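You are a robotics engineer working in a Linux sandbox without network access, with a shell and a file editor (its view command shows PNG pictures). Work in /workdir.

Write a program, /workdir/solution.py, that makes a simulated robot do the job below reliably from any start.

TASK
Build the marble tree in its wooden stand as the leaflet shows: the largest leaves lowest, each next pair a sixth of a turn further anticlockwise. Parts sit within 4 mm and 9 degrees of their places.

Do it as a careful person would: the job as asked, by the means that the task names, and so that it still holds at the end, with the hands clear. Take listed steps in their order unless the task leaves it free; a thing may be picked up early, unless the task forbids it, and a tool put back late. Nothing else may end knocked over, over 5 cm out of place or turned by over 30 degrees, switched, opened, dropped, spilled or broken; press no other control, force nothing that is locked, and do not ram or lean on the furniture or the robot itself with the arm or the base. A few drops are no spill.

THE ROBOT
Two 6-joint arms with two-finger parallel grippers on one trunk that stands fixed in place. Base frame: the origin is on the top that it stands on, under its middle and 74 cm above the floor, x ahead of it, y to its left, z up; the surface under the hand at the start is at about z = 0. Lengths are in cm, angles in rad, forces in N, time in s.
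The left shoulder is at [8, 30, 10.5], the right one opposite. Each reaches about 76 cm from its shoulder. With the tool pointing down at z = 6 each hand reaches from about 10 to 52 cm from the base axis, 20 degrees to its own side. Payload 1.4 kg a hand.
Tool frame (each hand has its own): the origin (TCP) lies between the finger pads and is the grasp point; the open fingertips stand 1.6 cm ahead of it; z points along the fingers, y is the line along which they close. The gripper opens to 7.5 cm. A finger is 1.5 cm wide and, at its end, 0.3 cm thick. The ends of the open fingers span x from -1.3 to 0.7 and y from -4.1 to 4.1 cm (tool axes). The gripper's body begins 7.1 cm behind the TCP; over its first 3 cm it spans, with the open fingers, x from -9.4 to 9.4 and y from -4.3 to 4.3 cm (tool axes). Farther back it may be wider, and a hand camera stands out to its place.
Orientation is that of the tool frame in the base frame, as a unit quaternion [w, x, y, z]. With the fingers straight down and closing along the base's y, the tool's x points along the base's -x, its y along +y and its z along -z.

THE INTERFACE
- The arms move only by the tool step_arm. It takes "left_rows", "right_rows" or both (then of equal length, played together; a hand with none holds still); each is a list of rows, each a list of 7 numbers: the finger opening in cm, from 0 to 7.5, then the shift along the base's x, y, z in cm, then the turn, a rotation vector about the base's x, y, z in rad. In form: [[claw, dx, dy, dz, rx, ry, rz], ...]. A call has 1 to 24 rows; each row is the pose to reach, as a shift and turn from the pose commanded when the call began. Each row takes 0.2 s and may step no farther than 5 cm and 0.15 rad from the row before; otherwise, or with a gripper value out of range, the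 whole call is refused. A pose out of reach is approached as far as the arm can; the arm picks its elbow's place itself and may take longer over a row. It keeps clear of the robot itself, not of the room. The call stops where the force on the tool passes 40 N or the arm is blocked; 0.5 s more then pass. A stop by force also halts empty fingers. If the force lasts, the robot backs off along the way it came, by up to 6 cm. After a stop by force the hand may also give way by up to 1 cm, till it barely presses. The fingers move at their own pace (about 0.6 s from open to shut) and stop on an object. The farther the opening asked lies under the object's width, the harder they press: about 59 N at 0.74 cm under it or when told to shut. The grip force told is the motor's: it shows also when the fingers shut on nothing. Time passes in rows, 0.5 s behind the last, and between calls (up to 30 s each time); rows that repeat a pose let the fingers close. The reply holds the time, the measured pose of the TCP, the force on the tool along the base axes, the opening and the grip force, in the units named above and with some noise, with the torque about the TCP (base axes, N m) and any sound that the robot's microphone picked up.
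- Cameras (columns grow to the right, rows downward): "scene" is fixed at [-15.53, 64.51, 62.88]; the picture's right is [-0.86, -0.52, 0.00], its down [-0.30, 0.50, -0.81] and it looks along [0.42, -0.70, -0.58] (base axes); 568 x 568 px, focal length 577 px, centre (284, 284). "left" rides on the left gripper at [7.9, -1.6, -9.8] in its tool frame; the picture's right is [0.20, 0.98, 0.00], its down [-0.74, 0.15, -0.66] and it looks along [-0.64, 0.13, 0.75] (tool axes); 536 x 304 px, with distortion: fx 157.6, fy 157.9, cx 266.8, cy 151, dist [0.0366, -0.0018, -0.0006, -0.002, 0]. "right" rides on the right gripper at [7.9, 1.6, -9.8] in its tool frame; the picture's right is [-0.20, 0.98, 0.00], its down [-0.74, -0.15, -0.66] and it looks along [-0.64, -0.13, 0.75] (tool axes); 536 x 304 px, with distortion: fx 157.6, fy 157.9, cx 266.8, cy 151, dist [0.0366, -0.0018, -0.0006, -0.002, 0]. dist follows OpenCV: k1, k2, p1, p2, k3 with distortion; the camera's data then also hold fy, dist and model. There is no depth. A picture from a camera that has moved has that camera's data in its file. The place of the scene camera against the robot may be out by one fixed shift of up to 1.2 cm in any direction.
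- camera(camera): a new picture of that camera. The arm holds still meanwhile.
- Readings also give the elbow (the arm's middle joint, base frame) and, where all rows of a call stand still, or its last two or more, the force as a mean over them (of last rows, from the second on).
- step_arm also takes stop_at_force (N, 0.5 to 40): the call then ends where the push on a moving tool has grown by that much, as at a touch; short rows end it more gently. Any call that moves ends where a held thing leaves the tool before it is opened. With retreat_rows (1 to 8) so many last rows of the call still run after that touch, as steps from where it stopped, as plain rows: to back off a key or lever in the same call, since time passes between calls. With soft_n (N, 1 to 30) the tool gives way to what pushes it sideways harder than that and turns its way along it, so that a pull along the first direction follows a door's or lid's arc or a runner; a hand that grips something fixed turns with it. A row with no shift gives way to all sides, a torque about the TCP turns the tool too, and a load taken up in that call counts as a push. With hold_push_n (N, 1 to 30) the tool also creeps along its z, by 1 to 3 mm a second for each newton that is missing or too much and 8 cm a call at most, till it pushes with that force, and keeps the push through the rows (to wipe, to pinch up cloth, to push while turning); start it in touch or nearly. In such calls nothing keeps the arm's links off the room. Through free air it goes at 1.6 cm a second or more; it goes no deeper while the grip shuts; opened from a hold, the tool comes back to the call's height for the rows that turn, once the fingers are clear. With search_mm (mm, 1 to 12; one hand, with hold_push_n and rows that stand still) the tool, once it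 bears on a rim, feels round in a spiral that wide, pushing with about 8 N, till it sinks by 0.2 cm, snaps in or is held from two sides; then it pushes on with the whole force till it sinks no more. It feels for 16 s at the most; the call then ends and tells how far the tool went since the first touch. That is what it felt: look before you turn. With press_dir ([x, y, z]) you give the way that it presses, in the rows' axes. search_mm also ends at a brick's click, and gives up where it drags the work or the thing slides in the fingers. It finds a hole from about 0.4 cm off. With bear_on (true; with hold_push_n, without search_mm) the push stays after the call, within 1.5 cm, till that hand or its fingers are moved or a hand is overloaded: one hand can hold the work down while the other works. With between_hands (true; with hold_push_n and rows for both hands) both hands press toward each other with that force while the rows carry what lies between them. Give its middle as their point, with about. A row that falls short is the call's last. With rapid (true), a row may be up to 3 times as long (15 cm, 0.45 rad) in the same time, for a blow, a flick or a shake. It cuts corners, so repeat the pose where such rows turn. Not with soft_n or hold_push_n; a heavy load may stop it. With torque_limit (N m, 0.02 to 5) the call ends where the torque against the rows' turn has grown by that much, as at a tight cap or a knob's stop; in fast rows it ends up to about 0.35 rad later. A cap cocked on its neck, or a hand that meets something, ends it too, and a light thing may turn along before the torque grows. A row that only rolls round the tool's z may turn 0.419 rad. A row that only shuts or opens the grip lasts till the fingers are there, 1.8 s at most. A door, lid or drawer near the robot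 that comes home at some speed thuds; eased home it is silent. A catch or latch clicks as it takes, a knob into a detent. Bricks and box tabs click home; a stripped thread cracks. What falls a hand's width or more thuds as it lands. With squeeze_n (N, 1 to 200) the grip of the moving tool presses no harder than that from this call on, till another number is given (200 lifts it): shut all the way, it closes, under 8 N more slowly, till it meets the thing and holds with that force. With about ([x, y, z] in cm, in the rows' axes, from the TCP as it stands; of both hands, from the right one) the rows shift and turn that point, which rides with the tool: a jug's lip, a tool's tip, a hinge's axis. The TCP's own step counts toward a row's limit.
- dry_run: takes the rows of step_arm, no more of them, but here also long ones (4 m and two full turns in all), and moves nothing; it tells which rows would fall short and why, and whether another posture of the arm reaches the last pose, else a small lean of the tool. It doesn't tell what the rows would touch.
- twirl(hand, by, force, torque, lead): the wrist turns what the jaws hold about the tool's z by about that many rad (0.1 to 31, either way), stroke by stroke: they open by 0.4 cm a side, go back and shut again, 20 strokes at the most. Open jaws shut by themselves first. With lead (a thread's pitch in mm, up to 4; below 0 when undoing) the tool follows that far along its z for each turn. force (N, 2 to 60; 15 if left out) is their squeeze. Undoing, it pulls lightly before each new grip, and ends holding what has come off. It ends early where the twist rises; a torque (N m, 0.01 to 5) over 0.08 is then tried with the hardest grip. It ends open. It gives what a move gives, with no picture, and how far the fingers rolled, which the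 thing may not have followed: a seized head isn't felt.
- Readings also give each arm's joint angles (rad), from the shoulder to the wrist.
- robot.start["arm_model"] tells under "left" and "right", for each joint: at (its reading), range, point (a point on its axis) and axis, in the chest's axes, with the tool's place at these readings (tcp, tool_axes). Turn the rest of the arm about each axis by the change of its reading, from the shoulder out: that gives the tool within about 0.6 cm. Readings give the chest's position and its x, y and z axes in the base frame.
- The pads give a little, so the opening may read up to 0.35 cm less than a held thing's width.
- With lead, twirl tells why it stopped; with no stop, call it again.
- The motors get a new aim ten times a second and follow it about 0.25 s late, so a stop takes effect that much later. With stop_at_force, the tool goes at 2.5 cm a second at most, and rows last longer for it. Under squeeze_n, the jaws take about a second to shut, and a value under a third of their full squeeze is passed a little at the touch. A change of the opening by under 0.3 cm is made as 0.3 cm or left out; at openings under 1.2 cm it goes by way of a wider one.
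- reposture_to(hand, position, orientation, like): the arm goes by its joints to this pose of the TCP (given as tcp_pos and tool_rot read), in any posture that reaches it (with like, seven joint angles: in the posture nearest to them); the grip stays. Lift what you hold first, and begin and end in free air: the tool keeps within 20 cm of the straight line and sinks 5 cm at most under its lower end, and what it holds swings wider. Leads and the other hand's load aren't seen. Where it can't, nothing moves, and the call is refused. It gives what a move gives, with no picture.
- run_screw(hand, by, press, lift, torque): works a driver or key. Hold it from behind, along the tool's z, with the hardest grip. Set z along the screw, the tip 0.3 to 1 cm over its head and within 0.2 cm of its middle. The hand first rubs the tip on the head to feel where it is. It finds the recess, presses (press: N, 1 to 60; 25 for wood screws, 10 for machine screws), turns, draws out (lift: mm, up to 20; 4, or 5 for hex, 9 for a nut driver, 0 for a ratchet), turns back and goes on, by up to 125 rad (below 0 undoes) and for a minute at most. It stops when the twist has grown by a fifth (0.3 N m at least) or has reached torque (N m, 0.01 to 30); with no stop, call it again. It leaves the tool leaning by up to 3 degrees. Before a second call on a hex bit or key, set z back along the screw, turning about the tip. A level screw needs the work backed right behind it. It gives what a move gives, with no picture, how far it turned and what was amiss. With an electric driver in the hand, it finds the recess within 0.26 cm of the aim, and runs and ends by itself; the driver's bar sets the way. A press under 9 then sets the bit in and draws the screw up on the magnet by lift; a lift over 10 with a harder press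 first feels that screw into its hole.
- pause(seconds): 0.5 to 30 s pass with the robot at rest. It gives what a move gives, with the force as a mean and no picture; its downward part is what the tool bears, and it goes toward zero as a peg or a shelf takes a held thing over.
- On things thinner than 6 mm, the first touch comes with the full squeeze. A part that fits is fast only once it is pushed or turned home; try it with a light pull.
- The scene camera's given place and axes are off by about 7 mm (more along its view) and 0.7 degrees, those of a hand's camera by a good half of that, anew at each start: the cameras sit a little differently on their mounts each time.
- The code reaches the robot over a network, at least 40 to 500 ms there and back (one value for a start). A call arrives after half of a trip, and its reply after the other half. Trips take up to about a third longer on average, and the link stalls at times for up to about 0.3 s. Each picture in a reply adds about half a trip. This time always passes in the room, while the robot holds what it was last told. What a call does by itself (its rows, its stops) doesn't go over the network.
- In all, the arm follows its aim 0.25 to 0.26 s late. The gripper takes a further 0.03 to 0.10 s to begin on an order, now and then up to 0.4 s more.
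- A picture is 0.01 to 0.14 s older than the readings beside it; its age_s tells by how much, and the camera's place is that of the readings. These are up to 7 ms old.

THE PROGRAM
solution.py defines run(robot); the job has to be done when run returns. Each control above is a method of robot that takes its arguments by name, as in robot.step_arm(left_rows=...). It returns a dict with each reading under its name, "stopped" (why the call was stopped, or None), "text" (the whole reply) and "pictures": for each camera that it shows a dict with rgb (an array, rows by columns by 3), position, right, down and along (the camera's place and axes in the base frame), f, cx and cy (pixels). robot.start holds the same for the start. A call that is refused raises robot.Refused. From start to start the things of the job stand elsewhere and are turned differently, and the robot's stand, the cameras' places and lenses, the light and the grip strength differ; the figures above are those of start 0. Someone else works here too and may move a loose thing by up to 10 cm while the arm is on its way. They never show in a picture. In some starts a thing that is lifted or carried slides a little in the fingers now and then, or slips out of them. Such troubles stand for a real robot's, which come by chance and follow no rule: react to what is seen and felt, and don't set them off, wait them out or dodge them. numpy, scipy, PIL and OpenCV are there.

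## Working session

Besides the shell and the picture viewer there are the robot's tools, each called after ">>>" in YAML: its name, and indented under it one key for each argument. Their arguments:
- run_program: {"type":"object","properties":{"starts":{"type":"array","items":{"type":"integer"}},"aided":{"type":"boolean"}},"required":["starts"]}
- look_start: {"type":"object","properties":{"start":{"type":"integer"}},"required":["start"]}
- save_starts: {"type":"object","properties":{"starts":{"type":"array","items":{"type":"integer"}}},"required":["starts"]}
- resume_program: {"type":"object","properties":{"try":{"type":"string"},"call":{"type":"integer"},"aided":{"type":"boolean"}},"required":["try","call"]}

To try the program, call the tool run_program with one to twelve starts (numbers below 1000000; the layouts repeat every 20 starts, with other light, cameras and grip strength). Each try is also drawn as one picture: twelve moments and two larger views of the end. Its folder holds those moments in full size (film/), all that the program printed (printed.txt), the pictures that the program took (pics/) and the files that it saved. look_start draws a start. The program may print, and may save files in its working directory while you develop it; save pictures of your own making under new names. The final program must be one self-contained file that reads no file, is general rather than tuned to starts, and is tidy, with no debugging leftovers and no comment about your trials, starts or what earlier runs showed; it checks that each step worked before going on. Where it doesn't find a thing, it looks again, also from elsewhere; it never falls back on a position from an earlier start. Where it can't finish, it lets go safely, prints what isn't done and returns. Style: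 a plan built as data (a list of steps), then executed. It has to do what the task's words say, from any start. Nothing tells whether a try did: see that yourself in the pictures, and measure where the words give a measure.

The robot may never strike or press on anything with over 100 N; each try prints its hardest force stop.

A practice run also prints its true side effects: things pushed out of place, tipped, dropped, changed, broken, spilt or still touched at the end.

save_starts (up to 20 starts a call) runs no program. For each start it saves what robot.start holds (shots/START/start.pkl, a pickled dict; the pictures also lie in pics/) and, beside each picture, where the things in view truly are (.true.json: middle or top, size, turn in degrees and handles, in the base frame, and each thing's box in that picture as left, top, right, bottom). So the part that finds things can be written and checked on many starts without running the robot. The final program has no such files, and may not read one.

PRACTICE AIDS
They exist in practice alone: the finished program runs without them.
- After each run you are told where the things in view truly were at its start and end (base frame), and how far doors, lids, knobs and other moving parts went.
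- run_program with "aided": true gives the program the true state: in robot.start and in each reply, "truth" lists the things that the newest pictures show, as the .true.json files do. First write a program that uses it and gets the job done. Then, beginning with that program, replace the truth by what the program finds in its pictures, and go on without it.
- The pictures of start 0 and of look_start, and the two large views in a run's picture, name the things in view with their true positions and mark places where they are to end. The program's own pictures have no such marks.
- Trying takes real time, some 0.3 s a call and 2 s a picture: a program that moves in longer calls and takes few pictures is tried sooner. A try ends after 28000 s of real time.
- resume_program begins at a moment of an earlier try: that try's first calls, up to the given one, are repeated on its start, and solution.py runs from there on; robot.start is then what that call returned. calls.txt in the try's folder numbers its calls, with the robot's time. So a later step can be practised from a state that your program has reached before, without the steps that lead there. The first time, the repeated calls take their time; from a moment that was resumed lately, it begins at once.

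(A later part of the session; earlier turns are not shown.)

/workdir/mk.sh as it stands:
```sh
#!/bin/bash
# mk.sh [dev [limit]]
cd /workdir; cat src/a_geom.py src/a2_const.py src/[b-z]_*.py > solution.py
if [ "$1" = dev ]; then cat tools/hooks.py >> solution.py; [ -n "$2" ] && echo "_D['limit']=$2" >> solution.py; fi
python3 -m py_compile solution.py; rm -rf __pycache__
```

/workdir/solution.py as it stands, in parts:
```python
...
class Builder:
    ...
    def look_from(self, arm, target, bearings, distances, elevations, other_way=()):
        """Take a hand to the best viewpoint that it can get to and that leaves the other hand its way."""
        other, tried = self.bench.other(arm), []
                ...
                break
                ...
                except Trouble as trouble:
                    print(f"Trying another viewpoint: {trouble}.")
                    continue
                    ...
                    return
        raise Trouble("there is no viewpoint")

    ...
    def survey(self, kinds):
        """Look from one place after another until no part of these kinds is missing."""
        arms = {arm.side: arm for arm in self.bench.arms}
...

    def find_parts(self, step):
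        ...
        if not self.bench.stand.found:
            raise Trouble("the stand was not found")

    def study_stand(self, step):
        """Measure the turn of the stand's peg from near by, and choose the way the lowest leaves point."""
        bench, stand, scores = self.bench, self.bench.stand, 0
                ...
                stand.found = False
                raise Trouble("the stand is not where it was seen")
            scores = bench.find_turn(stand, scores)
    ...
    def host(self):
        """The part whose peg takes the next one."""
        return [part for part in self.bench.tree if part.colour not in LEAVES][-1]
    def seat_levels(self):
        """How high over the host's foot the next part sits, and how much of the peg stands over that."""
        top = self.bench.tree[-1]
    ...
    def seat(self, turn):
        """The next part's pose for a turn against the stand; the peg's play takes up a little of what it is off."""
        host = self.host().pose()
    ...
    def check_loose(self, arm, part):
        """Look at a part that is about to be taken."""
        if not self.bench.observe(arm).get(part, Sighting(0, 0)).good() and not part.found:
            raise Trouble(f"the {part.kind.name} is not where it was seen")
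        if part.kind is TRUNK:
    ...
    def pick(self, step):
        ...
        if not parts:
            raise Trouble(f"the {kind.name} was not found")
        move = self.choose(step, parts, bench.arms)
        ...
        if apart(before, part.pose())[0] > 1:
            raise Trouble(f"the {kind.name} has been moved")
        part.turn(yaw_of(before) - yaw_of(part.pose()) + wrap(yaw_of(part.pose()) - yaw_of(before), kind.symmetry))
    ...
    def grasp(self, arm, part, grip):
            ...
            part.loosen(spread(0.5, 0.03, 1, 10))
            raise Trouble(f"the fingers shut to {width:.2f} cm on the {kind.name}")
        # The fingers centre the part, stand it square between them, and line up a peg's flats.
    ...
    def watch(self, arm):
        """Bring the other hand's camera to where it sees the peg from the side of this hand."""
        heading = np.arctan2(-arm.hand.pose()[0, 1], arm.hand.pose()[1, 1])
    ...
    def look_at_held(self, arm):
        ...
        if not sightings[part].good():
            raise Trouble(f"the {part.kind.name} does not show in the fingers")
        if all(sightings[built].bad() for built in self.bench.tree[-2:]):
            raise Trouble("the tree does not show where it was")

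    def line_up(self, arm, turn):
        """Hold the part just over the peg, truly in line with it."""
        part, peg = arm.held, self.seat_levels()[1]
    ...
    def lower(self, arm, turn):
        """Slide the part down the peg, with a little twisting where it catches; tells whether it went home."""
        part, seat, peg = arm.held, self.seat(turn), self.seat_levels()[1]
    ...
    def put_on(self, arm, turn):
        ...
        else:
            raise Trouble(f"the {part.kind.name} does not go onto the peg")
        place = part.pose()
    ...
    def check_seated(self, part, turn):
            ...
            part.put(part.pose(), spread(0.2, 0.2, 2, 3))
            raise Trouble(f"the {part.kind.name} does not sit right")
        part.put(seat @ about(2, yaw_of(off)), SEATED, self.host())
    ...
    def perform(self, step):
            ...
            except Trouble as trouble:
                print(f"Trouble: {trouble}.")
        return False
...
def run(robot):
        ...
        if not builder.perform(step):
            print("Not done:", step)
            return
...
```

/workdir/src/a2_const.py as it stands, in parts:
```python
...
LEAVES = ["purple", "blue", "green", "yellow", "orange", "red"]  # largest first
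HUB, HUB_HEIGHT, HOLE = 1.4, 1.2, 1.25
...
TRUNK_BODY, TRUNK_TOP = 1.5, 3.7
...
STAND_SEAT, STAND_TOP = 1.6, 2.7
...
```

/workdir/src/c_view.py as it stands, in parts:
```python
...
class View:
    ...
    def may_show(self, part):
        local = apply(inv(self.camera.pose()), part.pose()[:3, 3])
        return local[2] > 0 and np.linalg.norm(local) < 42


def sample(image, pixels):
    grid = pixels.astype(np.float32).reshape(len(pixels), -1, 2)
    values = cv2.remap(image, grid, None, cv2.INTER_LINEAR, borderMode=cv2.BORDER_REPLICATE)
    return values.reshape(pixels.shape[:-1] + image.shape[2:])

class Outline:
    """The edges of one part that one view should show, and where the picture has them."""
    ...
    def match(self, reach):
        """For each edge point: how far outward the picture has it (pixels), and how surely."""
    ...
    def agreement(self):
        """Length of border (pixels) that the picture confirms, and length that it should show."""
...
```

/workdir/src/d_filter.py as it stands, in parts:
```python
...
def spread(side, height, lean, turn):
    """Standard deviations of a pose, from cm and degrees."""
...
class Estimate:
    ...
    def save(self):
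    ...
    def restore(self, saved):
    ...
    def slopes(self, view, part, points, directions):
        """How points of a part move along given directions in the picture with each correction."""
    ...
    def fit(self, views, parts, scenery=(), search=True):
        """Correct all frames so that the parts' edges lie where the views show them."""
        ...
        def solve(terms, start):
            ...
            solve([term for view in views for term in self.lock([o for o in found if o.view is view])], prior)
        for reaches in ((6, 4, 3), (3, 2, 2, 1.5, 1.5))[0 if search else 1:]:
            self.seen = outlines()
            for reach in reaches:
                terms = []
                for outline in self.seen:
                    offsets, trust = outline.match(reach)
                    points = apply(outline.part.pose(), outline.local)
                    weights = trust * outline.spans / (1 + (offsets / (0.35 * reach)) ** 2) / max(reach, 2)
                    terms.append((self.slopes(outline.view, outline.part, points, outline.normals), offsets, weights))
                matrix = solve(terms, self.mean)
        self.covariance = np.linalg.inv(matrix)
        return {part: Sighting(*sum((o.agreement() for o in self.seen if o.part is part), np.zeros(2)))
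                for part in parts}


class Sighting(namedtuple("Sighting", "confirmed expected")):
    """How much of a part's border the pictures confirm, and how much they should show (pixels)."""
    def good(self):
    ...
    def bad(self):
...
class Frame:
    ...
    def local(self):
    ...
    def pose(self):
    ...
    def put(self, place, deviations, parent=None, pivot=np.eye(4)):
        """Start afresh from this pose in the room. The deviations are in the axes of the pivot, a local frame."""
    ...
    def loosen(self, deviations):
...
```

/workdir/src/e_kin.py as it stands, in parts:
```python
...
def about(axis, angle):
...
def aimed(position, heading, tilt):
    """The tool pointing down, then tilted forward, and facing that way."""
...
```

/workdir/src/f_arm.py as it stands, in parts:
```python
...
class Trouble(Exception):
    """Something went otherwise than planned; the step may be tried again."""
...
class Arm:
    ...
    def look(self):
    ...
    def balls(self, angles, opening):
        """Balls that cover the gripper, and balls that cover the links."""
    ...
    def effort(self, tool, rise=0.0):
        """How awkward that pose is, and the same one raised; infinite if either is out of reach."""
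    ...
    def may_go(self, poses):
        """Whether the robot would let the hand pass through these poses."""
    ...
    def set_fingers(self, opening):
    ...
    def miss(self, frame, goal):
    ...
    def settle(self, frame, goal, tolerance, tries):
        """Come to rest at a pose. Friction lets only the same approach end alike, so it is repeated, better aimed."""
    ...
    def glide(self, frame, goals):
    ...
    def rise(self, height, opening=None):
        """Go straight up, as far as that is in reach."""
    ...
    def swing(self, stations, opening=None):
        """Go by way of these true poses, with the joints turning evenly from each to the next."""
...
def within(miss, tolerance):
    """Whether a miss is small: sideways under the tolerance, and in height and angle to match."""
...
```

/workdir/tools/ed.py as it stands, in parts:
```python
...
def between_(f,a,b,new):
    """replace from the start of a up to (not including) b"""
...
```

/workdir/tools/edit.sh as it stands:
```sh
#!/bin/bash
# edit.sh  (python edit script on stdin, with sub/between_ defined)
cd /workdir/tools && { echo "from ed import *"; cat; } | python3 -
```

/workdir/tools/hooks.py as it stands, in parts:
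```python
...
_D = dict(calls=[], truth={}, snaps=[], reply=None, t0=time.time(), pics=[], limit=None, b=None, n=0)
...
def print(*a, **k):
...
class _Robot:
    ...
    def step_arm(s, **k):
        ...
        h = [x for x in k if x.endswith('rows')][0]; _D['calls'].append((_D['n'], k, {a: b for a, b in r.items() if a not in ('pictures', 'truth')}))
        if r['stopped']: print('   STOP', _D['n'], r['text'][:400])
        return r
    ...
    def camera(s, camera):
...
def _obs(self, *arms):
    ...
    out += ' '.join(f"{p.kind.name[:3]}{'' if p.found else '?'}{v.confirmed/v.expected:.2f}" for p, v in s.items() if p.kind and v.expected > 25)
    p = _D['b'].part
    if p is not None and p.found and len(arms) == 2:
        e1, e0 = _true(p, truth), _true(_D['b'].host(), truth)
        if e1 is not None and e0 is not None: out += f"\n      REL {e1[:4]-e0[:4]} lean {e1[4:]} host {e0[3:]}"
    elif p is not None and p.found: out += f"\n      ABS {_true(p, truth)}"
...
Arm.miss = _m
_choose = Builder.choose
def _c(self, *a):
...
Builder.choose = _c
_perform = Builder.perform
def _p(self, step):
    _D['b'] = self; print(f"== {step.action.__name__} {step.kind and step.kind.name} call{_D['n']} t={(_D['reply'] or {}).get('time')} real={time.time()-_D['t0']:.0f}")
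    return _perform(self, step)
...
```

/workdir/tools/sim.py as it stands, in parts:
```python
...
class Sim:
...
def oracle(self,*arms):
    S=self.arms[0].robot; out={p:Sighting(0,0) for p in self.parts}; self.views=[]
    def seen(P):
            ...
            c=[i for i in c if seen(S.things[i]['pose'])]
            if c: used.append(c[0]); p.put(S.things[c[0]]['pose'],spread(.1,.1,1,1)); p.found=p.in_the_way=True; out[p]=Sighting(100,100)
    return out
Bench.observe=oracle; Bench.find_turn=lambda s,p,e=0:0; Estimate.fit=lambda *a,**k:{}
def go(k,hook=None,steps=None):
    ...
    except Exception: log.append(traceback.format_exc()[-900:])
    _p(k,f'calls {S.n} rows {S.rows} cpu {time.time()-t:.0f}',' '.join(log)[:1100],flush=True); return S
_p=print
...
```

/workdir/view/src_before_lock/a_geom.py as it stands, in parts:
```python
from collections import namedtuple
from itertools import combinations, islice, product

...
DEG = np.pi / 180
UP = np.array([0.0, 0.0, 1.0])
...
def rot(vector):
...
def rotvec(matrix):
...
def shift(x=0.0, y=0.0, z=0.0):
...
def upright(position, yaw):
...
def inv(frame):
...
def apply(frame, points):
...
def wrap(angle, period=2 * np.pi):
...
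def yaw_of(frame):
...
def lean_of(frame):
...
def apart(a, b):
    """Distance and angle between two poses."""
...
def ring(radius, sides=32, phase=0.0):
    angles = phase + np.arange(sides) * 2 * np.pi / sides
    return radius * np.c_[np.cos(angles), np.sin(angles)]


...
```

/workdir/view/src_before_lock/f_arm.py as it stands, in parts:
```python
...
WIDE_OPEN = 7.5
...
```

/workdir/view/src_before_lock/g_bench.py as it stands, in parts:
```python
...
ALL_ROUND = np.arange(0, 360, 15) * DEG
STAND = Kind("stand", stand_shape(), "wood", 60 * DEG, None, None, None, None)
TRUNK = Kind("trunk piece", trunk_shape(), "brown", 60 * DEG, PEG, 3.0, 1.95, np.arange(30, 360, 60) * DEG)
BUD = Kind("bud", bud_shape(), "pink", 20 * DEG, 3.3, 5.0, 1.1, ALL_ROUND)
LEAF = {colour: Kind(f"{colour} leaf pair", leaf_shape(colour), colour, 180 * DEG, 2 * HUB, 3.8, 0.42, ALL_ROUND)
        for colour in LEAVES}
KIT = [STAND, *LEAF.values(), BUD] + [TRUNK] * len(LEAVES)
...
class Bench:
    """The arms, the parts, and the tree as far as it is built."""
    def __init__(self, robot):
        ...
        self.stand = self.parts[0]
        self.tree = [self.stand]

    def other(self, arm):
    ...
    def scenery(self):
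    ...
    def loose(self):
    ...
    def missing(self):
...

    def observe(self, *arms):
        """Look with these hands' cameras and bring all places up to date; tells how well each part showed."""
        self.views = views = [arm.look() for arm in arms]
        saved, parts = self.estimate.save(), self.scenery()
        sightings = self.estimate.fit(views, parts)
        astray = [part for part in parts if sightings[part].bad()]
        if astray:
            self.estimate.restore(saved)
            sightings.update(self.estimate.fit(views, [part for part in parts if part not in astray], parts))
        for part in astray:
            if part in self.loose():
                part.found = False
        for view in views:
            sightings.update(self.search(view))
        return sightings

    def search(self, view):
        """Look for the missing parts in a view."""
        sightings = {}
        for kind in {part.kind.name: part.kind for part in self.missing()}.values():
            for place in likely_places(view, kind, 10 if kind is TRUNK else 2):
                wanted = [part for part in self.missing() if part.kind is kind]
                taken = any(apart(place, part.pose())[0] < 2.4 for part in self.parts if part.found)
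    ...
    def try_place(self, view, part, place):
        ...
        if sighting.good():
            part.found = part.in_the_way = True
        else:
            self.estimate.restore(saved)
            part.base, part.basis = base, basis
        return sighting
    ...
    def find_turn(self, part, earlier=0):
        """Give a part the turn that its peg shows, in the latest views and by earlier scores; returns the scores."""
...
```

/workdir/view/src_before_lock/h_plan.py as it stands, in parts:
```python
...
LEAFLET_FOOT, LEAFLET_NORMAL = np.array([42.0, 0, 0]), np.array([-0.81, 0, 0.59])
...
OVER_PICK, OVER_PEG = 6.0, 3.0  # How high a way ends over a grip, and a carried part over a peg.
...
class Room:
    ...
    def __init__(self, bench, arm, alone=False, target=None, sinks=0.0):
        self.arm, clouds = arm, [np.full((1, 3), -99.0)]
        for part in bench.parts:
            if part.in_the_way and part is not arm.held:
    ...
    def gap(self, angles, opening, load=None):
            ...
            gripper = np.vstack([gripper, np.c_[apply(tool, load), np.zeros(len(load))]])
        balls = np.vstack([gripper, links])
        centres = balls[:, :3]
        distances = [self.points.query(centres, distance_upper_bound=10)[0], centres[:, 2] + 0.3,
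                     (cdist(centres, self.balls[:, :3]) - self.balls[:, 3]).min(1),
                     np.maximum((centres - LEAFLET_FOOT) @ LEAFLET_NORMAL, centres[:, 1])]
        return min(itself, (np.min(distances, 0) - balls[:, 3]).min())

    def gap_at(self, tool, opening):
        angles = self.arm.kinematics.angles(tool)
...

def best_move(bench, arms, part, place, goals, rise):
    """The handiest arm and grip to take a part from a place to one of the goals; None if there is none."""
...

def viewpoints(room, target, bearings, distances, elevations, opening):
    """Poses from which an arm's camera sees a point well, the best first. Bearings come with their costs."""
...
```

View /workdir/view/b.png

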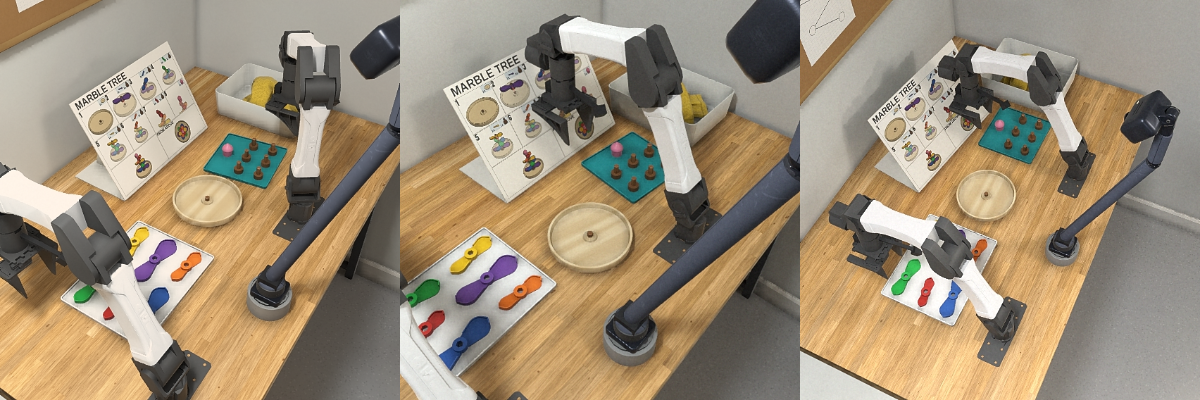

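```bash
cd /workdir && tools/edit.sh <<'E'
# --- views and sightings
sub('c_view.py','''        return local[2] > 0 and np.linalg.norm(local) < 42
''','''        return local[2] > 0 and np.linalg.norm(local) < 42

    def commands(self, part):
        """Whether the view is near and steep enough to tell that a part is gone."""
        sight = self.camera.pose()[:3, 3] - part.pose()[:3, 3]
        return np.linalg.norm(sight) < min(28, sight[2] / 0.6)
''')
between_('d_filter.py','        for reaches in ((6, 4, 3)','class Sighting','''        for reaches in ((6, 4, 3), (3, 2, 2, 1.5, 1.5))[0 if search else 1:]:
            found = outlines()
            for reach in reaches:
                terms = []
                for outline in found:
                    offsets, trust = outline.match(reach)
                    points = apply(outline.part.pose(), outline.local)
                    weights = trust * outline.spans / (1 + (offsets / (0.35 * reach)) ** 2) / max(reach, 2)
                    terms.append((self.slopes(outline.view, outline.part, points, outline.normals), offsets, weights))
                matrix = solve(terms, self.mean)
        self.covariance = np.linalg.inv(matrix)
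        return {part: Sighting(*sum((o.agreement() for o in found if o.part is part), np.zeros(2))) for part in parts}


''')
between_('g_bench.py','    def observe(self','    def search(','''    def observe(self, *arms):
        """Look with these hands' cameras and bring all places up to date; tells how well each part showed."""
        self.views = views = [arm.look() for arm in arms]
        saved, parts = self.estimate.save(), self.scenery()
        sightings = self.estimate.fit(views, parts)
        astray = [part for part in parts if sightings[part].bad()]
        if astray:
            self.estimate.restore(saved)
            sightings.update(self.estimate.fit(views, [part for part in parts if part not in astray], parts))
        for part in astray:
            if part in self.loose() and self.sighting([part], [view for view in views if view.commands(part)]).bad():
                part.found = False
        for view in views:
            sightings.update(self.search(view))
        return defaultdict(lambda: Sighting(0, 0), sightings)

    def sighting(self, parts, views):
        """How well some views show these parts, all taken together."""
        outlines = [Outline(view, part, self.scenery()) for view in views for part in parts]
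        return Sighting(*sum((outline.agreement() for outline in outlines), np.zeros(2)))

''')
sub('g_bench.py','''        self.tree = [self.stand]
''','''        self.tree, self.views = [self.stand], []
        self.sides = np.array([-30.0, 30.0])  # How far to the right and to the left parts have been seen.
''')
sub('g_bench.py','''            part.found = part.in_the_way = True
''','''            part.found = part.in_the_way = True
            across = np.r_[self.sides, place[1, 3]]
            self.sides = np.array([across.min(), across.max()])
''')
sub('a_geom.py','from collections import namedtuple\nfrom itertools import combinations, islice, product','from collections import defaultdict, namedtuple\nfrom itertools import product')
# --- room
sub('h_plan.py','''TILTS =''','''ASIDE, CLUTTER = 6.5, 9.5  # That far beside the outermost parts, other things that tall may stand.
TILTS =''')
sub('h_plan.py','''        self.arm, clouds = arm, [np.full((1, 3), -99.0)]
''','''        self.arm, self.sides, clouds = arm, bench.sides + [-ASIDE, ASIDE], [np.full((1, 3), -99.0)]
        self.floor = -0.3 if alone else 1.5  # On its way a hand also clears parts that are not where it thinks.
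''')
sub('h_plan.py','''        distances = [self.points.query(centres, distance_upper_bound=10)[0], centres[:, 2] + 0.3,
                     (cdist(centres, self.balls[:, :3]) - self.balls[:, 3]).min(1),
                     np.maximum((centres - LEAFLET_FOOT) @ LEAFLET_NORMAL, centres[:, 1])]
''','''        _, y, z = centres.T
        distances = [self.points.query(centres, distance_upper_bound=10)[0], z - self.floor,
                     (cdist(centres, self.balls[:, :3]) - self.balls[:, 3]).min(1),
                     np.maximum((centres - LEAFLET_FOOT) @ LEAFLET_NORMAL, y),
                     np.maximum(np.minimum(y - self.sides[0], self.sides[1] - y), z - CLUTTER)]
''')
between_('h_plan.py','def best_move(','def viewpoints','''def upright_grips(kind):
    """Grips for a part that stands on its foot, with their costs."""
    return [(0.3 * rank + 0.4 * (kind.colour in LEAVES) * np.cos(heading) ** 2, grip_pose(kind, heading, tilt))
            for (rank, tilt), heading in product(enumerate(TILTS), kind.headings)]


def best_move(bench, arms, part, place, goals, rise):
    """The handiest arm and grip to take a part from a place to one of the goals; None if there is none."""
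    kind, moves = part.kind, []
    for arm, (cost, grip) in product(arms, upright_grips(kind)):
        cost += 0.5 * arm.effort(place @ grip, OVER_PICK)
        if cost < np.inf:
            moves += [Move(cost + arm.effort(goal @ grip, rise), arm, part, grip, goal) for goal in goals]
    rooms, best = {arm: Room(bench, arm, alone=True, target=part) for arm in arms}, None
    for move in sorted((move for move in moves if move.cost < np.inf), key=lambda move: move.cost):
        if best and best.cost <= move.cost:
            break
        room, ends = rooms[move.arm], (place @ move.grip, move.goal @ move.grip)
        low = min(room.gap_at(tool, kind.opening) for tool in ends)
        high = min(room.gap_at(shift(z=2.5) @ tool, kind.opening) for tool in ends)
        cost = move.cost + 3 * max(0, 1.5 - high) + 3 * max(0, 0.8 - low)
        if low > 0.3 and high > 0.3 and (best is None or cost < best.cost):
            best = move._replace(cost=cost)
    return best


''')
E
cat > src/i_build.py <<'E'


# ---------------------------------------------------------------- building

# Where a hand looks over the table from: (side, bearing toward the middle, distance, height, tilt).
LOOKOUTS = [("left", 25, 21, 18, 10), ("right", 12, 21, 18, 10), ("right", 48, 25, 18, 12),
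            ("left", 55, 25, 18, 12), ("left", 22, 31, 19, 16), ("right", 10, 31, 19, 16),
            ("left", -10, 21, 18, 10), ("right", -25, 21, 18, 10), ("left", 30, 15, 14, 2), ("right", 20, 15, 14, 2),
            ("left", 55, 35, 20, 22), ("right", 55, 35, 20, 22)]
REST = (-15, 20, 18, 12)
NARROW = 1.5  # The opening of a hand that only looks.
IN_HAND = np.array([0.2, 0.03, 0.2, 0.4 * DEG, 3 * DEG, 2 * DEG])
SEATED = spread(0.025, 0.015, 0.25, 1.0)
AWKWARD = 5.0  # A part whose move to the tree costs more than this is first put somewhere handier.
TRIES = 8

Step = namedtuple("Step", "name action kind turn", defaults=(None, 0.0))


class Builder:
    def __init__(self, robot):
        self.bench = Bench(robot)
        self.resting = set()
        self.homes = []  # Level places that parts were taken from, with the parts' kinds.
        self.spoilt = []  # Viewpoints that did not serve in this step.
        self.turn = 0.0  # The turn against the stand that the part in the hand is to get.

    # Getting about

    def lookout(self, arm, bearing, distance, height, tilt):
        base = arm.kinematics.base
        heading = -np.sign(base[1]) * bearing * DEG
        return aimed(base + rot(UP * heading) @ [distance, 0, height], heading, tilt * DEG)

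    def travel(self, arm, goal, opening=None):
        self.resting.discard(arm)
        widest = max(arm.width, opening or 0)
        arm.swing(Room(self.bench, arm).route(goal, widest), opening)

    def rest(self, arm):
        if arm not in self.resting:
            self.travel(arm, self.lookout(arm, *REST))
            self.resting.add(arm)

    def look_from(self, arm, target, bearings, distances, elevations, other_way=()):
        """Take a hand to the best viewpoint that it can get to and that leaves the other hand its way."""
        other, tried = self.bench.other(arm), list(self.spoilt)
        room = Room(self.bench, arm, sinks=other.command[2, 3] - other_way[-1][2, 3] if other_way else 0)
        for tool in viewpoints(room, target, bearings, distances, elevations, NARROW):
            if len(tried) > len(self.spoilt) + 7:
                break
            if all(apart(tool, earlier)[0] > 4 for earlier in tried):
                tried.append(tool)
                try:
                    self.travel(arm, tool, NARROW)
                except Trouble as trouble:
                    print(f"Trying another viewpoint: {trouble}.")
                    continue
                if not other_way or other.may_go(other_way):
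                    return tool
        self.spoilt = []
        raise Trouble("there is no viewpoint")

    # Finding

    def survey(self, kinds):
        """Look from one place after another until no part of these kinds is missing."""
        bench = self.bench
        for side, *place in LOOKOUTS:
            if not any(part.kind in kinds for part in bench.missing()):
                return
            arm = bench.arms[side == "right"]
            if not arm.held:
                self.rest(bench.other(arm))
                if Room(bench, arm).gap_at(self.lookout(arm, *place), WIDE_OPEN) > 2.5:
                    self.travel(arm, self.lookout(arm, *place), WIDE_OPEN)
                    bench.observe(arm)

    def find_parts(self, step):
        for arm in self.bench.arms:
            arm.rise(3)
        self.survey(KIT)
        if not self.bench.stand.found:
            raise Trouble("the stand was not found")

    def study_stand(self, step):
        """Measure the turn of the stand's peg from near by, and choose the way the lowest leaves point."""
        bench, stand, scores = self.bench, self.bench.stand, 0
        self.survey([STAND])
        arm = min(bench.arms, key=lambda arm: np.linalg.norm(arm.kinematics.base - stand.pose()[:3, 3]))
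        self.rest(bench.other(arm))
        for aside, distances in ((0, (14, 16)), (-20, (9.5, 11, 13)), (20, (9.5, 11, 13))):
            peg = apply(stand.pose(), STAND_TOP * UP)
            ahead = np.arctan2(*(peg - arm.kinematics.base)[1::-1]) + aside * DEG
            self.look_from(arm, peg, [(ahead + k * DEG, abs(k) / 30) for k in range(-30, 31, 10)], distances, (45, 55))
            if not bench.observe(arm)[stand].good():
                stand.found = False
                raise Trouble("the stand is not where it was seen")
            scores = bench.find_turn(stand, scores)
        yaw = yaw_of(stand.pose())
        wanted = 90 * DEG if abs(wrap(yaw - 90 * DEG, 60 * DEG)) < 18 * DEG else 0
        stand.turn(wanted - yaw + wrap(yaw - wanted, 60 * DEG))

    # The tree

    def host(self):
        """The part whose peg takes the next one."""
        return [part for part in self.bench.tree if part.colour not in LEAVES][-1]

    def seat_levels(self):
        """How high over the host's foot the next part sits, and how much of the peg stands over that."""
        top = self.bench.tree[-1]
        if top is self.bench.stand:
            return STAND_SEAT, STAND_TOP - STAND_SEAT
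        height = TRUNK_BODY + HUB_HEIGHT * (top.colour in LEAVES)
        return height, TRUNK_TOP - height

    def seat(self, turn):
        """The next part's pose for a turn against the stand; the peg's play takes up a little of what it is off."""
        host = self.host().pose()
        wanted = yaw_of(self.bench.stand.pose()) + turn - yaw_of(host)
        off = wrap(wanted, 60 * DEG) if len(self.bench.tree) <= 2 * len(LEAVES) else 0
        return host @ upright(self.seat_levels()[0] * UP, wanted - off + np.clip(off, -1.5 * DEG, 1.5 * DEG))

    def move_to_tree(self, step, arms, part, place):
        goals = [self.seat(step.turn + turn) for turn in np.arange(0, 359 * DEG, step.kind.symmetry)]
        return best_move(self.bench, arms, part, place, goals, self.seat_levels()[1] + OVER_PEG)

    def free_homes(self, part):
        """Poses for a part on the places that others have left."""
        others = [other for other in self.bench.parts if other.in_the_way and other is not part]
        points = cKDTree(np.vstack([apply(other.pose(), other.shape.points) for other in others])[:, :2])
        for home, kind in self.homes:
            if kind.shape.reach > part.shape.reach - 1 and (kind.colour in LEAVES or part.colour not in LEAVES):
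                if points.query(apply(home, part.shape.points)[:, :2])[0].min() > 0.8:
                    yield home

    # Taking a part

    def check_loose(self, arm, part):
        """Look at a part that is about to be taken."""
        if not self.bench.observe(arm)[part].good() and not part.found:
            raise Trouble(f"the {part.kind.name} is not where it was seen")
        if part.kind is TRUNK:
            self.bench.find_turn(part)

    def take(self, move, plan):
        """Pick a part up; the move is planned again, for the same arm, when the part has been seen from near by."""
        arm, part, kind = move.arm, move.part, move.part.kind
        self.rest(self.bench.other(arm))
        self.travel(arm, shift(z=OVER_PICK) @ part.pose() @ move.grip, kind.opening)
        self.check_loose(arm, part)
        move = plan([arm], part, part.pose())
        if not move:
            raise Trouble(f"the {kind.name} is out of that hand's reach")
        over = shift(z=OVER_PICK) @ part.pose() @ move.grip
        if np.max(np.divide(apart(arm.hand.pose(), over), (1.5, 0.2))) > 1:
            self.travel(arm, over)
        arm.settle(arm.hand, shift(z=1.3) @ part.pose() @ move.grip, 0.3, 1)
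        before = part.pose()
        self.check_loose(arm, part)
        if apart(before, part.pose())[0] > 1:
            raise Trouble(f"the {kind.name} has been moved")
        part.turn(yaw_of(before) - yaw_of(part.pose()) + wrap(yaw_of(part.pose()) - yaw_of(before), kind.symmetry))
        home = upright(part.pose()[:3, 3], yaw_of(part.pose()))
        self.grasp(arm, part, move.grip)
        self.homes.append((home, kind))
        arm.rise(OVER_PICK - 1)
        return move

    def grasp(self, arm, part, grip):
        kind, tool = part.kind, part.pose() @ grip
        arm.settle(arm.hand, shift(z=1.3) @ tool, 0.13, 4)
        arm.glide(arm.hand, [shift(z=z) @ tool for z in (0.9, 0.5, 0.25, 0)])
        high = arm.miss(arm.hand, tool)[2]
        if 0.12 < high < 0.6:
            arm.glide(arm.hand, [shift(z=-high) @ tool])
        arm.set_fingers(0)
        if not -0.35 < arm.width - kind.width < 0.06:
            width = arm.width
            arm.set_fingers(kind.opening)
            arm.rise(OVER_PICK)
            part.loosen(spread(0.5, 0.03, 1, 10))
            raise Trouble(f"the fingers shut to {width:.2f} cm on the {kind.name}")
        # The fingers centre the part, stand it square between them, and line up a peg's flats.
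        pivot = about(2, np.arctan2(-grip[0, 1], grip[1, 1])) @ shift(z=kind.level + 0.5)
        meant = arm.hand.pose() @ inv(grip) @ pivot
        off = inv(meant) @ part.pose() @ pivot
        turn = rotvec(off[:3, :3]) * [0, 1, kind is not TRUNK]
        part.put(meant @ pose(rot(turn), off[:3, 3] * [1, 0, 1]) @ inv(pivot),
                 IN_HAND * [1, 1, 1, 1, 1, 0.5 if kind is TRUNK else 1], arm.hand, pivot)
        arm.held = part

    def set_down(self, arm, goal):
        """Put the part in the hand down at that pose, and let go of it."""
        part = arm.held
        self.travel(arm, shift(z=OVER_PICK - 1) @ goal @ inv(part.local()))
        arm.settle(part, shift(z=1.0) @ goal, 0.2, 2)
        arm.glide(part, [shift(z=z) @ goal for z in (0.6, 0.3, 0.1, -0.05)])
        place, arm.held = part.pose(), None
        part.put(upright([*place[:2, 3], goal[2, 3]], yaw_of(place)), spread(0.4, 0.06, 0.7, 5))
        arm.set_fingers(part.kind.opening + 0.3)
        arm.rise(OVER_PICK)

    def bring_nearer(self, step, part, cost):
        """Move a part to a free place from which it goes to the tree at a lower cost, if there is one."""
        bench, goals = self.bench, []
        for home in self.free_homes(part):
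            onward = self.move_to_tree(step, bench.arms, part, home)
            if onward and onward.cost < min(cost - 1.5, AWKWARD):
                goals += [home @ about(2, turn) for turn in np.arange(0, 359 * DEG, part.kind.symmetry)]

        def plan(arms, part, place):
            return best_move(bench, arms, part, place, goals, OVER_PICK)

        move = plan(bench.arms, part, part.pose())
        if move and move.cost < cost - 1:
            move = self.take(move, plan)
            self.set_down(move.arm, move.goal)

    def fetch(self, step):
        """Pick up a part for this step. Those near a shoulder go first, being hard to lift high later."""
        bench, kind, plan = self.bench, step.kind, partial(self.move_to_tree, step)
        if not any(part.found for part in bench.loose() if part.kind is kind):
            self.survey([kind])
        parts = [part for part in bench.loose() if part.found and part.kind is kind]
        if not parts:
            raise Trouble(f"the {kind.name} was not found")
        move = min(filter(None, (plan(bench.arms, part, part.pose()) for part in parts)), default=None,
                   key=lambda move: move.cost + 0.15 * np.linalg.norm(move.arm.kinematics.base - move.part.pose()[:3, 3]))
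        if not move or move.cost > AWKWARD:
            part = move.part if move else parts[0]
            self.bring_nearer(step, part, move.cost if move else np.inf)
            move = plan(bench.arms, part, part.pose())
        if not move:
            raise Trouble(f"no hand can take the {kind.name} to the tree")
        move = self.take(move, plan)
        off = yaw_of(move.goal) - yaw_of(bench.stand.pose()) - step.turn
        self.turn = step.turn + off - wrap(off, kind.symmetry)
        return move.arm

    # Putting it on

    def watch(self, arm):
        """Bring the other hand's camera to where it sees the peg from the side of this hand."""
        heading = np.arctan2(-arm.hand.pose()[0, 1], arm.hand.pose()[1, 1])
        bearings = [(heading + angle, 4 * (1 - abs(np.sin(angle)))) for angle in ALL_ROUND if abs(np.sin(angle)) > 0.6]
        peg = apply(self.seat(0), self.seat_levels()[1] * UP)
        drop = arm.held.pose()[2, 3] - self.seat(0)[2, 3] + 1
        way = [shift(*offset) @ arm.command for z in np.linspace(1, -drop, 4)
               for offset in np.c_[ring(1.8, 5), np.full(5, z)]]
        elevations = (20, 30) if self.host() is self.bench.stand else (10, 20, 30)
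        return self.look_from(self.bench.other(arm), peg, bearings, (15, 17, 19, 22, 25), elevations, way)

    def look_at_held(self, arm):
        bench, part = self.bench, arm.held
        bench.observe(*bench.arms)
        for view in bench.views:
            if not bench.sighting([part], [view]).good():
                raise Trouble(f"the {part.kind.name} does not show in the fingers")
        if not bench.sighting(bench.tree[-2:], [bench.views[bench.arms.index(bench.other(arm))]]).good():
            raise Trouble("the tree does not show where it was")

    def line_up(self, arm, turn):
        """Hold the part just over the peg, truly in line with it."""
        part, peg = arm.held, self.seat_levels()[1]
        arm.settle(part, shift(z=peg + 1.0) @ self.seat(turn), 0.3, 1)
        part.loosen(IN_HAND * [1, 0.3, 1, 0.5, 1, 0.1 if part.kind is TRUNK else 1])
        self.look_at_held(arm)
        for _ in range(4):
            arm.settle(part, shift(z=peg + 0.35) @ self.seat(turn), 0.06, 5)
            self.look_at_held(arm)
            if within(arm.miss(part, shift(z=peg + 0.35) @ self.seat(turn)), 0.08):
                return

    def lower(self, arm, turn):
        """Slide the part down the peg, with a little twisting where it catches; tells whether it went home."""
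        part, seat, peg = arm.held, self.seat(turn), self.seat_levels()[1]

        def go(heights, twists=(0,)):
            arm.glide(part, [shift(z=z) @ seat @ about(2, twist * DEG) for z, twist in product(heights, twists)])
            return arm.miss(part, seat)[2]

        height = go(peg - np.array([0, 0.3, 0.6, 0.9, 1.1]))
        for twist in (3, 6):
            if height > peg - 0.6:
                height = go([peg - 1.15], [twist, twist, -twist, -twist, 0])
        if height > peg - 0.6:
            return False
        height = go(np.arange(-0.1, max(height - 0.3, 0), 0.4)[::-1])
        if height > 0.1:
            height = go([-0.5], [0, 3, -3, 0])
        return height < 0.2

    def put_on(self, arm, turn):
        bench, part, peg = self.bench, arm.held, self.seat_levels()[1]
        self.rest(bench.other(arm))
        self.travel(arm, shift(z=peg + OVER_PEG) @ self.seat(turn) @ inv(part.local()))
        self.spoilt.append(self.watch(arm))
        for _ in range(3):
            self.line_up(arm, turn)
            home = self.lower(arm, turn)
            bench.stand.loosen(spread(0.1, 0, 0, 0.7))
            self.host().loosen(spread(0.02, 0, 0.2, 0.7))
            if home:
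                break
            arm.rise(peg + OVER_PEG - arm.miss(part, self.seat(turn))[2])
        else:
            raise Trouble(f"the {part.kind.name} does not go onto the peg")
        place = part.pose()
        arm.held = None
        part.put(place, spread(0.15, 0.15, 1.5, 1.0), self.host())
        arm.set_fingers(part.kind.opening + 0.3)
        arm.rise(peg + OVER_PEG)
        self.check_seated(part, turn)

    def check_seated(self, part, turn):
        sighting = self.bench.observe(*self.bench.arms)[part]
        seat = self.seat(turn)
        off = inv(seat) @ part.pose()
        twist = 0 if part.kind is BUD else wrap(yaw_of(part.pose()) - yaw_of(self.bench.stand.pose()) - turn)
        if not sighting.good() or np.abs(off[:3, 3]).max() > 0.25 or lean_of(off) > 6 * DEG or abs(twist) > 7.5 * DEG:
            part.put(part.pose(), spread(0.2, 0.2, 2, 3))
            raise Trouble(f"the {part.kind.name} does not sit right")
        part.put(seat @ about(2, yaw_of(off)), SEATED, self.host())
        self.bench.tree.append(part)

    def add(self, step):
        arm = next((arm for arm in self.bench.arms if arm.held), None) or self.fetch(step)
        self.put_on(arm, self.turn)

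    def clear_hands(self, step):
        for arm in self.bench.arms:
            self.rest(arm)

    def perform(self, step):
        self.spoilt = []
        for _ in range(TRIES):
            try:
                step.action(self, step)
                return True
            except Trouble as trouble:
                print(f"Trouble: {trouble}.")
        return False


PLAN = [Step("find the parts", Builder.find_parts), Step("measure the stand", Builder.study_stand)]
for storey, leaf_colour in enumerate(LEAVES):
    PLAN += [Step(f"put on trunk piece {storey + 1}", Builder.add, TRUNK),
             Step(f"put on the {leaf_colour} leaves", Builder.add, LEAF[leaf_colour], storey * 60 * DEG)]
PLAN += [Step("put on the bud", Builder.add, BUD), Step("clear the hands", Builder.clear_hands)]


def run(robot):
    builder = Builder(robot)
    for number, step in enumerate(PLAN):
        if not builder.perform(step):
            print("Not done:", ", ".join(step.name for step in PLAN[number:]))
            return
    print("Done: the marble tree is built.")
E
tools/edit.sh <<'E'
sub('a_geom.py','from itertools import product','from functools import partial\nfrom itertools import product')
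H='/workdir/tools/hooks.py'
between_(H,'_choose = Builder.choose','_perform =','''_grasp, _take = Builder.grasp, Builder.take
def _t(self, m, plan):
    _D['part'] = m.part
    print(f"  move {m.arm.side} cost {m.cost:.2f} at {m.part.pose()[:3,3]} tilt {np.arccos(-m.grip[2,2])/DEG:.0f} heading {np.arctan2(-m.grip[0,1], m.grip[1,1])/DEG:.0f} to {m.goal[:3,3]}"); return _take(self, m, plan)
Builder.take = _t
''')
sub(H,"    p = _D['b'].part\n","    p = _D.get('part')\n")
sub(H,'{step.action.__name__} {step.kind and step.kind.name}','{step.name}')
sub(H,"""    if p is not None and p.found and len(arms) == 2:
""","""    if p is not None and p.found and len(arms) == 2:
        out += ' |' + ' '.join('%d/%d' % self.sighting(q, [v]) for v in self.views for q in ([p], self.tree[-2:]))
""")
sub(H,"r['text'][:400])","r['stopped'], [r[h[:-4] + x] for x in ('tcp_pos', 'force')])")
sub(H,"        return r\n    def dry_run","        if 'out of reach' in r['text']: print('   SHORT', _D['n'], r['text'][r['text'].index('out of reach'):][:160].replace(chr(10), ' '))\n        return r\n    def dry_run")
S='/workdir/tools/sim.py'
sub(S,"self.views=[]","self.views=[0,0]")
sub(S,"Bench.observe=oracle;","Bench.observe=oracle; Bench.sighting=lambda *a:Sighting(100,100);")
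sub(S,"p.found=p.in_the_way=True;","p.found=p.in_the_way=True; y=np.r_[self.sides,p.pose()[1,3]]; self.sides=np.array([y.min(),y.max()]);")
E
(python3 tools/sim.py 0 1 2 3 4 5 6 7 8 9 & python3 tools/sim.py 10 11 12 13 14 15 18 19; wait) 2>&1 | cut -c1-500
```

```text
10 calls 0 rows 0 cpu 9 [0]Trouble: there is no free way. [0]Trouble: there is no free way. [0]Trouble: there is no free way. [0]Trouble: there is no free way. [0]Trouble: there is no free way. [0]Trouble: there is no free way. [0]Trouble: there is no free way. [0]Trouble: there is no free way. [0]Not done: find the parts, measure the stand, put on trunk piece 1, put on the purple leaves, put on trunk piece 2, put on the blue leaves, put on trunk piece 3, put on the green leaves, put on trunk pi
0 calls 1 rows 1 cpu 9 [1]Trouble: there is no free way. [1]Trouble: there is no free way. [1]Trouble: there is no free way. [1]Trouble: there is no free way. [1]Trouble: there is no free way. [1]Trouble: there is no free way. [1]Trouble: there is no free way. [1]Trouble: there is no free way. [1]Not done: find the parts, measure the stand, put on trunk piece 1, put on the purple leaves, put on trunk piece 2, put on the blue leaves, put on trunk piece 3, put on the green leaves, put on trunk pie
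11 calls 0 rows 0 cpu 9 [0]Trouble: there is no free way. [0]Trouble: there is no free way. [0]Trouble: there is no free way. [0]Trouble: there is no free way. [0]Trouble: there is no free way. [0]Trouble: there is no free way. [0]Trouble: there is no free way. [0]Trouble: there is no free way. [0]Not done: find the parts, measure the stand, put on trunk piece 1, put on the purple leaves, put on trunk piece 2, put on the blue leaves, put on trunk piece 3, put on the green leaves, put on trunk pi
1 calls 0 rows 0 cpu 9 [0]Trouble: there is no free way. [0]Trouble: there is no free way. [0]Trouble: there is no free way. [0]Trouble: there is no free way. [0]Trouble: there is no free way. [0]Trouble: there is no free way. [0]Trouble: there is no free way. [0]Trouble: there is no free way. [0]Not done: find the parts, measure the stand, put on trunk piece 1, put on the purple leaves, put on trunk piece 2, put on the blue leaves, put on trunk piece 3, put on the green leaves, put on trunk pie
12 calls 0 rows 0 cpu 9 [0]Trouble: there is no free way. [0]Trouble: there is no free way. [0]Trouble: there is no free way. [0]Trouble: there is no free way. [0]Trouble: there is no free way. [0]Trouble: there is no free way. [0]Trouble: there is no free way. [0]Trouble: there is no free way. [0]Not done: find the parts, measure the stand, put on trunk piece 1, put on the purple leaves, put on trunk piece 2, put on the blue leaves, put on trunk piece 3, put on the green leaves, put on trunk pi
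2 calls 0 rows 0 cpu 9 [0]Trouble: there is no free way. [0]Trouble: there is no free way. [0]Trouble: there is no free way. [0]Trouble: there is no free way. [0]Trouble: there is no free way. [0]Trouble: there is no free way. [0]Trouble: there is no free way. [0]Trouble: there is no free way. [0]Not done: find the parts, measure the stand, put on trunk piece 1, put on the purple leaves, put on trunk piece 2, put on the blue leaves, put on trunk piece 3, put on the green leaves, put on trunk pie
3 calls 0 rows 0 cpu 9 [0]Trouble: there is no free way. [0]Trouble: there is no free way. [0]Trouble: there is no free way. [0]Trouble: there is no free way. [0]Trouble: there is no free way. [0]Trouble: there is no free way. [0]Trouble: there is no free way. [0]Trouble: there is no free way. [0]Not done: find the parts, measure the stand, put on trunk piece 1, put on the purple leaves, put on trunk piece 2, put on the blue leaves, put on trunk piece 3, put on the green leaves, put on trunk pie
13 calls 0 rows 0 cpu 9 [0]Trouble: there is no free way. [0]Trouble: there is no free way. [0]Trouble: there is no free way. [0]Trouble: there is no free way. [0]Trouble: there is no free way. [0]Trouble: there is no free way. [0]Trouble: there is no free way. [0]Trouble: there is no free way. [0]Not done: find the parts, measure the stand, put on trunk piece 1, put on the purple leaves, put on trunk piece 2, put on the blue leaves, put on trunk piece 3, put on the green leaves, put on trunk pi
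4 calls 1 rows 2 cpu 9 [1]Trouble: there is no free way. [1]Trouble: there is no free way. [1]Trouble: there is no free way. [1]Trouble: there is no free way. [1]Trouble: there is no free way. [1]Trouble: there is no free way. [1]Trouble: there is no free way. [1]Trouble: there is no free way. [1]Not done: find the parts, measure the stand, put on trunk piece 1, put on the purple leaves, put on trunk piece 2, put on the blue leaves, put on trunk piece 3, put on the green leaves, put on trunk pie
14 calls 0 rows 0 cpu 9 [0]Trouble: there is no free way. [0]Trouble: there is no free way. [0]Trouble: there is no free way. [0]Trouble: there is no free way. [0]Trouble: there is no free way. [0]Trouble: there is no free way. [0]Trouble: there is no free way. [0]Trouble: there is no free way. [0]Not done: find the parts, measure the stand, put on trunk piece 1, put on the purple leaves, put on trunk piece 2, put on the blue leaves, put on trunk piece 3, put on the green leaves, put on trunk pi
5 calls 1 rows 3 cpu 6 [1]Trouble: there is no free way. [1]Trouble: there is no free way. [1]Trouble: there is no free way. [1]Trouble: there is no free way. [1]Trouble: there is no free way. [1]Trouble: there is no free way. [1]Trouble: there is no free way. [1]Trouble: there is no free way. [1]Not done: find the parts, measure the stand, put on trunk piece 1, put on the purple leaves, put on trunk piece 2, put on the blue leaves, put on trunk piece 3, put on the green leaves, put on trunk pie
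15 calls 1 rows 1 cpu 9 [1]Trouble: there is no free way. [1]Trouble: there is no free way. [1]Trouble: there is no free way. [1]Trouble: there is no free way. [1]Trouble: there is no free way. [1]Trouble: there is no free way. [1]Trouble: there is no free way. [1]Trouble: there is no free way. [1]Not done: find the parts, measure the stand, put on trunk piece 1, put on the purple leaves, put on trunk piece 2, put on the blue leaves, put on trunk piece 3, put on the green leaves, put on trunk pi
6 calls 0 rows 0 cpu 9 [0]Trouble: there is no free way. [0]Trouble: there is no free way. [0]Trouble: there is no free way. [0]Trouble: there is no free way. [0]Trouble: there is no free way. [0]Trouble: there is no free way. [0]Trouble: there is no free way. [0]Trouble: there is no free way. [0]Not done: find the parts, measure the stand, put on trunk piece 1, put on the purple leaves, put on trunk piece 2, put on the blue leaves, put on trunk piece 3, put on the green leaves, put on trunk pie
18 calls 0 rows 0 cpu 9 [0]Trouble: there is no free way. [0]Trouble: there is no free way. [0]Trouble: there is no free way. [0]Trouble: there is no free way. [0]Trouble: there is no free way. [0]Trouble: there is no free way. [0]Trouble: there is no free way. [0]Trouble: there is no free way. [0]Not done: find the parts, measure the stand, put on trunk piece 1, put on the purple leaves, put on trunk piece 2, put on the blue leaves, put on trunk piece 3, put on the green leaves, put on trunk pi
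19 calls 1 rows 3 cpu 6 [1]Trouble: there is no free way. [1]Trouble: there is no free way. [1]Trouble: there is no free way. [1]Trouble: there is no free way. [1]Trouble: there is no free way. [1]Trouble: there is no free way. [1]Trouble: there is no free way. [1]Trouble: there is no free way. [1]Not done: find the parts, measure the stand, put on trunk piece 1, put on the purple leaves, put on trunk piece 2, put on the blue leaves, put on trunk piece 3, put on the green leaves, put on trunk pi
7 calls 0 rows 0 cpu 9 [0]Trouble: there is no free way. [0]Trouble: there is no free way. [0]Trouble: there is no free way. [0]Trouble: there is no free way. [0]Trouble: there is no free way. [0]Trouble: there is no free way. [0]Trouble: there is no free way. [0]Trouble: there is no free way. [0]Not done: find the parts, measure the stand, put on trunk piece 1, put on the purple leaves, put on trunk piece 2, put on the blue leaves, put on trunk piece 3, put on the green leaves, put on trunk pie
8 calls 0 rows 0 cpu 9 [0]Trouble: there is no free way. [0]Trouble: there is no free way. [0]Trouble: there is no free way. [0]Trouble: there is no free way. [0]Trouble: there is no free way. [0]Trouble: there is no free way. [0]Trouble: there is no free way. [0]Trouble: there is no free way. [0]Not done: find the parts, measure the stand, put on trunk piece 1, put on the purple leaves, put on trunk piece 2, put on the blue leaves, put on trunk piece 3, put on the green leaves, put on trunk pie
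9 calls 0 rows 0 cpu 8 [0]Trouble: there is no free way. [0]Trouble: there is no free way. [0]Trouble: there is no free way. [0]Trouble: there is no free way. [0]Trouble: there is no free way. [0]Trouble: there is no free way. [0]Trouble: there is no free way. [0]Trouble: there is no free way. [0]Not done: find the parts, measure the stand, put on trunk piece 1, put on the purple leaves, put on trunk piece 2, put on the blue leaves, put on trunk piece 3, put on the green leaves, put on trunk pie
```

```bash
cd /workdir && tools/edit.sh <<'E'
between_('h_plan.py','        balls = np.vstack([gripper, links])','    def gap_at','''        _, y, z, radii = gripper.T
        aside = (np.maximum(np.minimum(y - self.sides[0], self.sides[1] - y), z - CLUTTER) - radii).min()
        balls = np.vstack([gripper, links])
        centres = balls[:, :3]
        distances = [self.points.query(centres, distance_upper_bound=10)[0], centres[:, 2] - self.floor,
                     (cdist(centres, self.balls[:, :3]) - self.balls[:, 3]).min(1),
                     np.maximum((centres - LEAFLET_FOOT) @ LEAFLET_NORMAL, centres[:, 1])]
        return min(itself, aside, (np.min(distances, 0) - balls[:, 3]).min())

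''')
sub('g_bench.py','[-30.0, 30.0]','[-33.0, 33.0]')
S='/workdir/tools/sim.py'
sub(S,"' '.join(log)[:1100]","' '.join(dict((x.split(']',1)[-1],x[:70] if 'Trace' not in x else x) for x in log).values())[:900]")
E
(python3 tools/sim.py 0 1 2 3 4 5 6 7 8 9 & python3 tools/sim.py 10 11 12 13 14 15 18 19; wait) 2>&1 | cut -c1-300
```

```text
0 calls 207 rows 1592 cpu 23 [91]Trying another viewpoint: the arm fell short. [207]Done: the marble tree is built.
10 calls 238 rows 1976 cpu 32 [181]Trying another viewpoint: the arm fell short. [238]Done: the marble tree is built.
1 calls 203 rows 1545 cpu 20 [203]Done: the marble tree is built.
11 calls 205 rows 1562 cpu 19 [205]Done: the marble tree is built.
2 calls 203 rows 1544 cpu 22 [203]Done: the marble tree is built.
12 calls 204 rows 1512 cpu 20 [204]Done: the marble tree is built.
3 calls 203 rows 1565 cpu 19 [203]Done: the marble tree is built.
13 calls 205 rows 1600 cpu 25 [120]Trying another viewpoint: the arm fell short. [205]Done: the marble tree is built.
14 calls 65 rows 486 cpu 7 [65]Trouble: no hand can take the blue leaf pair to the tree. [65]Not done: put on the blue leaves, put on trunk piece 3, put on the
4 calls 206 rows 1563 cpu 19 [206]Done: the marble tree is built.
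15 calls 205 rows 1520 cpu 21 [205]Done: the marble tree is built.
5 calls 175 rows 1324 cpu 23 [138]Trying another viewpoint: the arm fell short. [107]Trying another viewpoint: there is no free way. [175]Trouble: no hand can take the trunk piece to the tree. [175]Not done: put on trunk piece 6, put on the red leaves, put on the
18 calls 205 rows 1494 cpu 15 [205]Done: the marble tree is built.
6 calls 204 rows 1549 cpu 18 [204]Done: the marble tree is built.
19 calls 204 rows 1567 cpu 12 [204]Done: the marble tree is built.
7 calls 204 rows 1555 cpu 19 [204]Done: the marble tree is built.
8 calls 203 rows 1508 cpu 16 [203]Done: the marble tree is built.
9 calls 203 rows 1521 cpu 18 [203]Done: the marble tree is built.
```

```bash
cd /workdir && ./mk.sh dev
```

```text
(no output)
```

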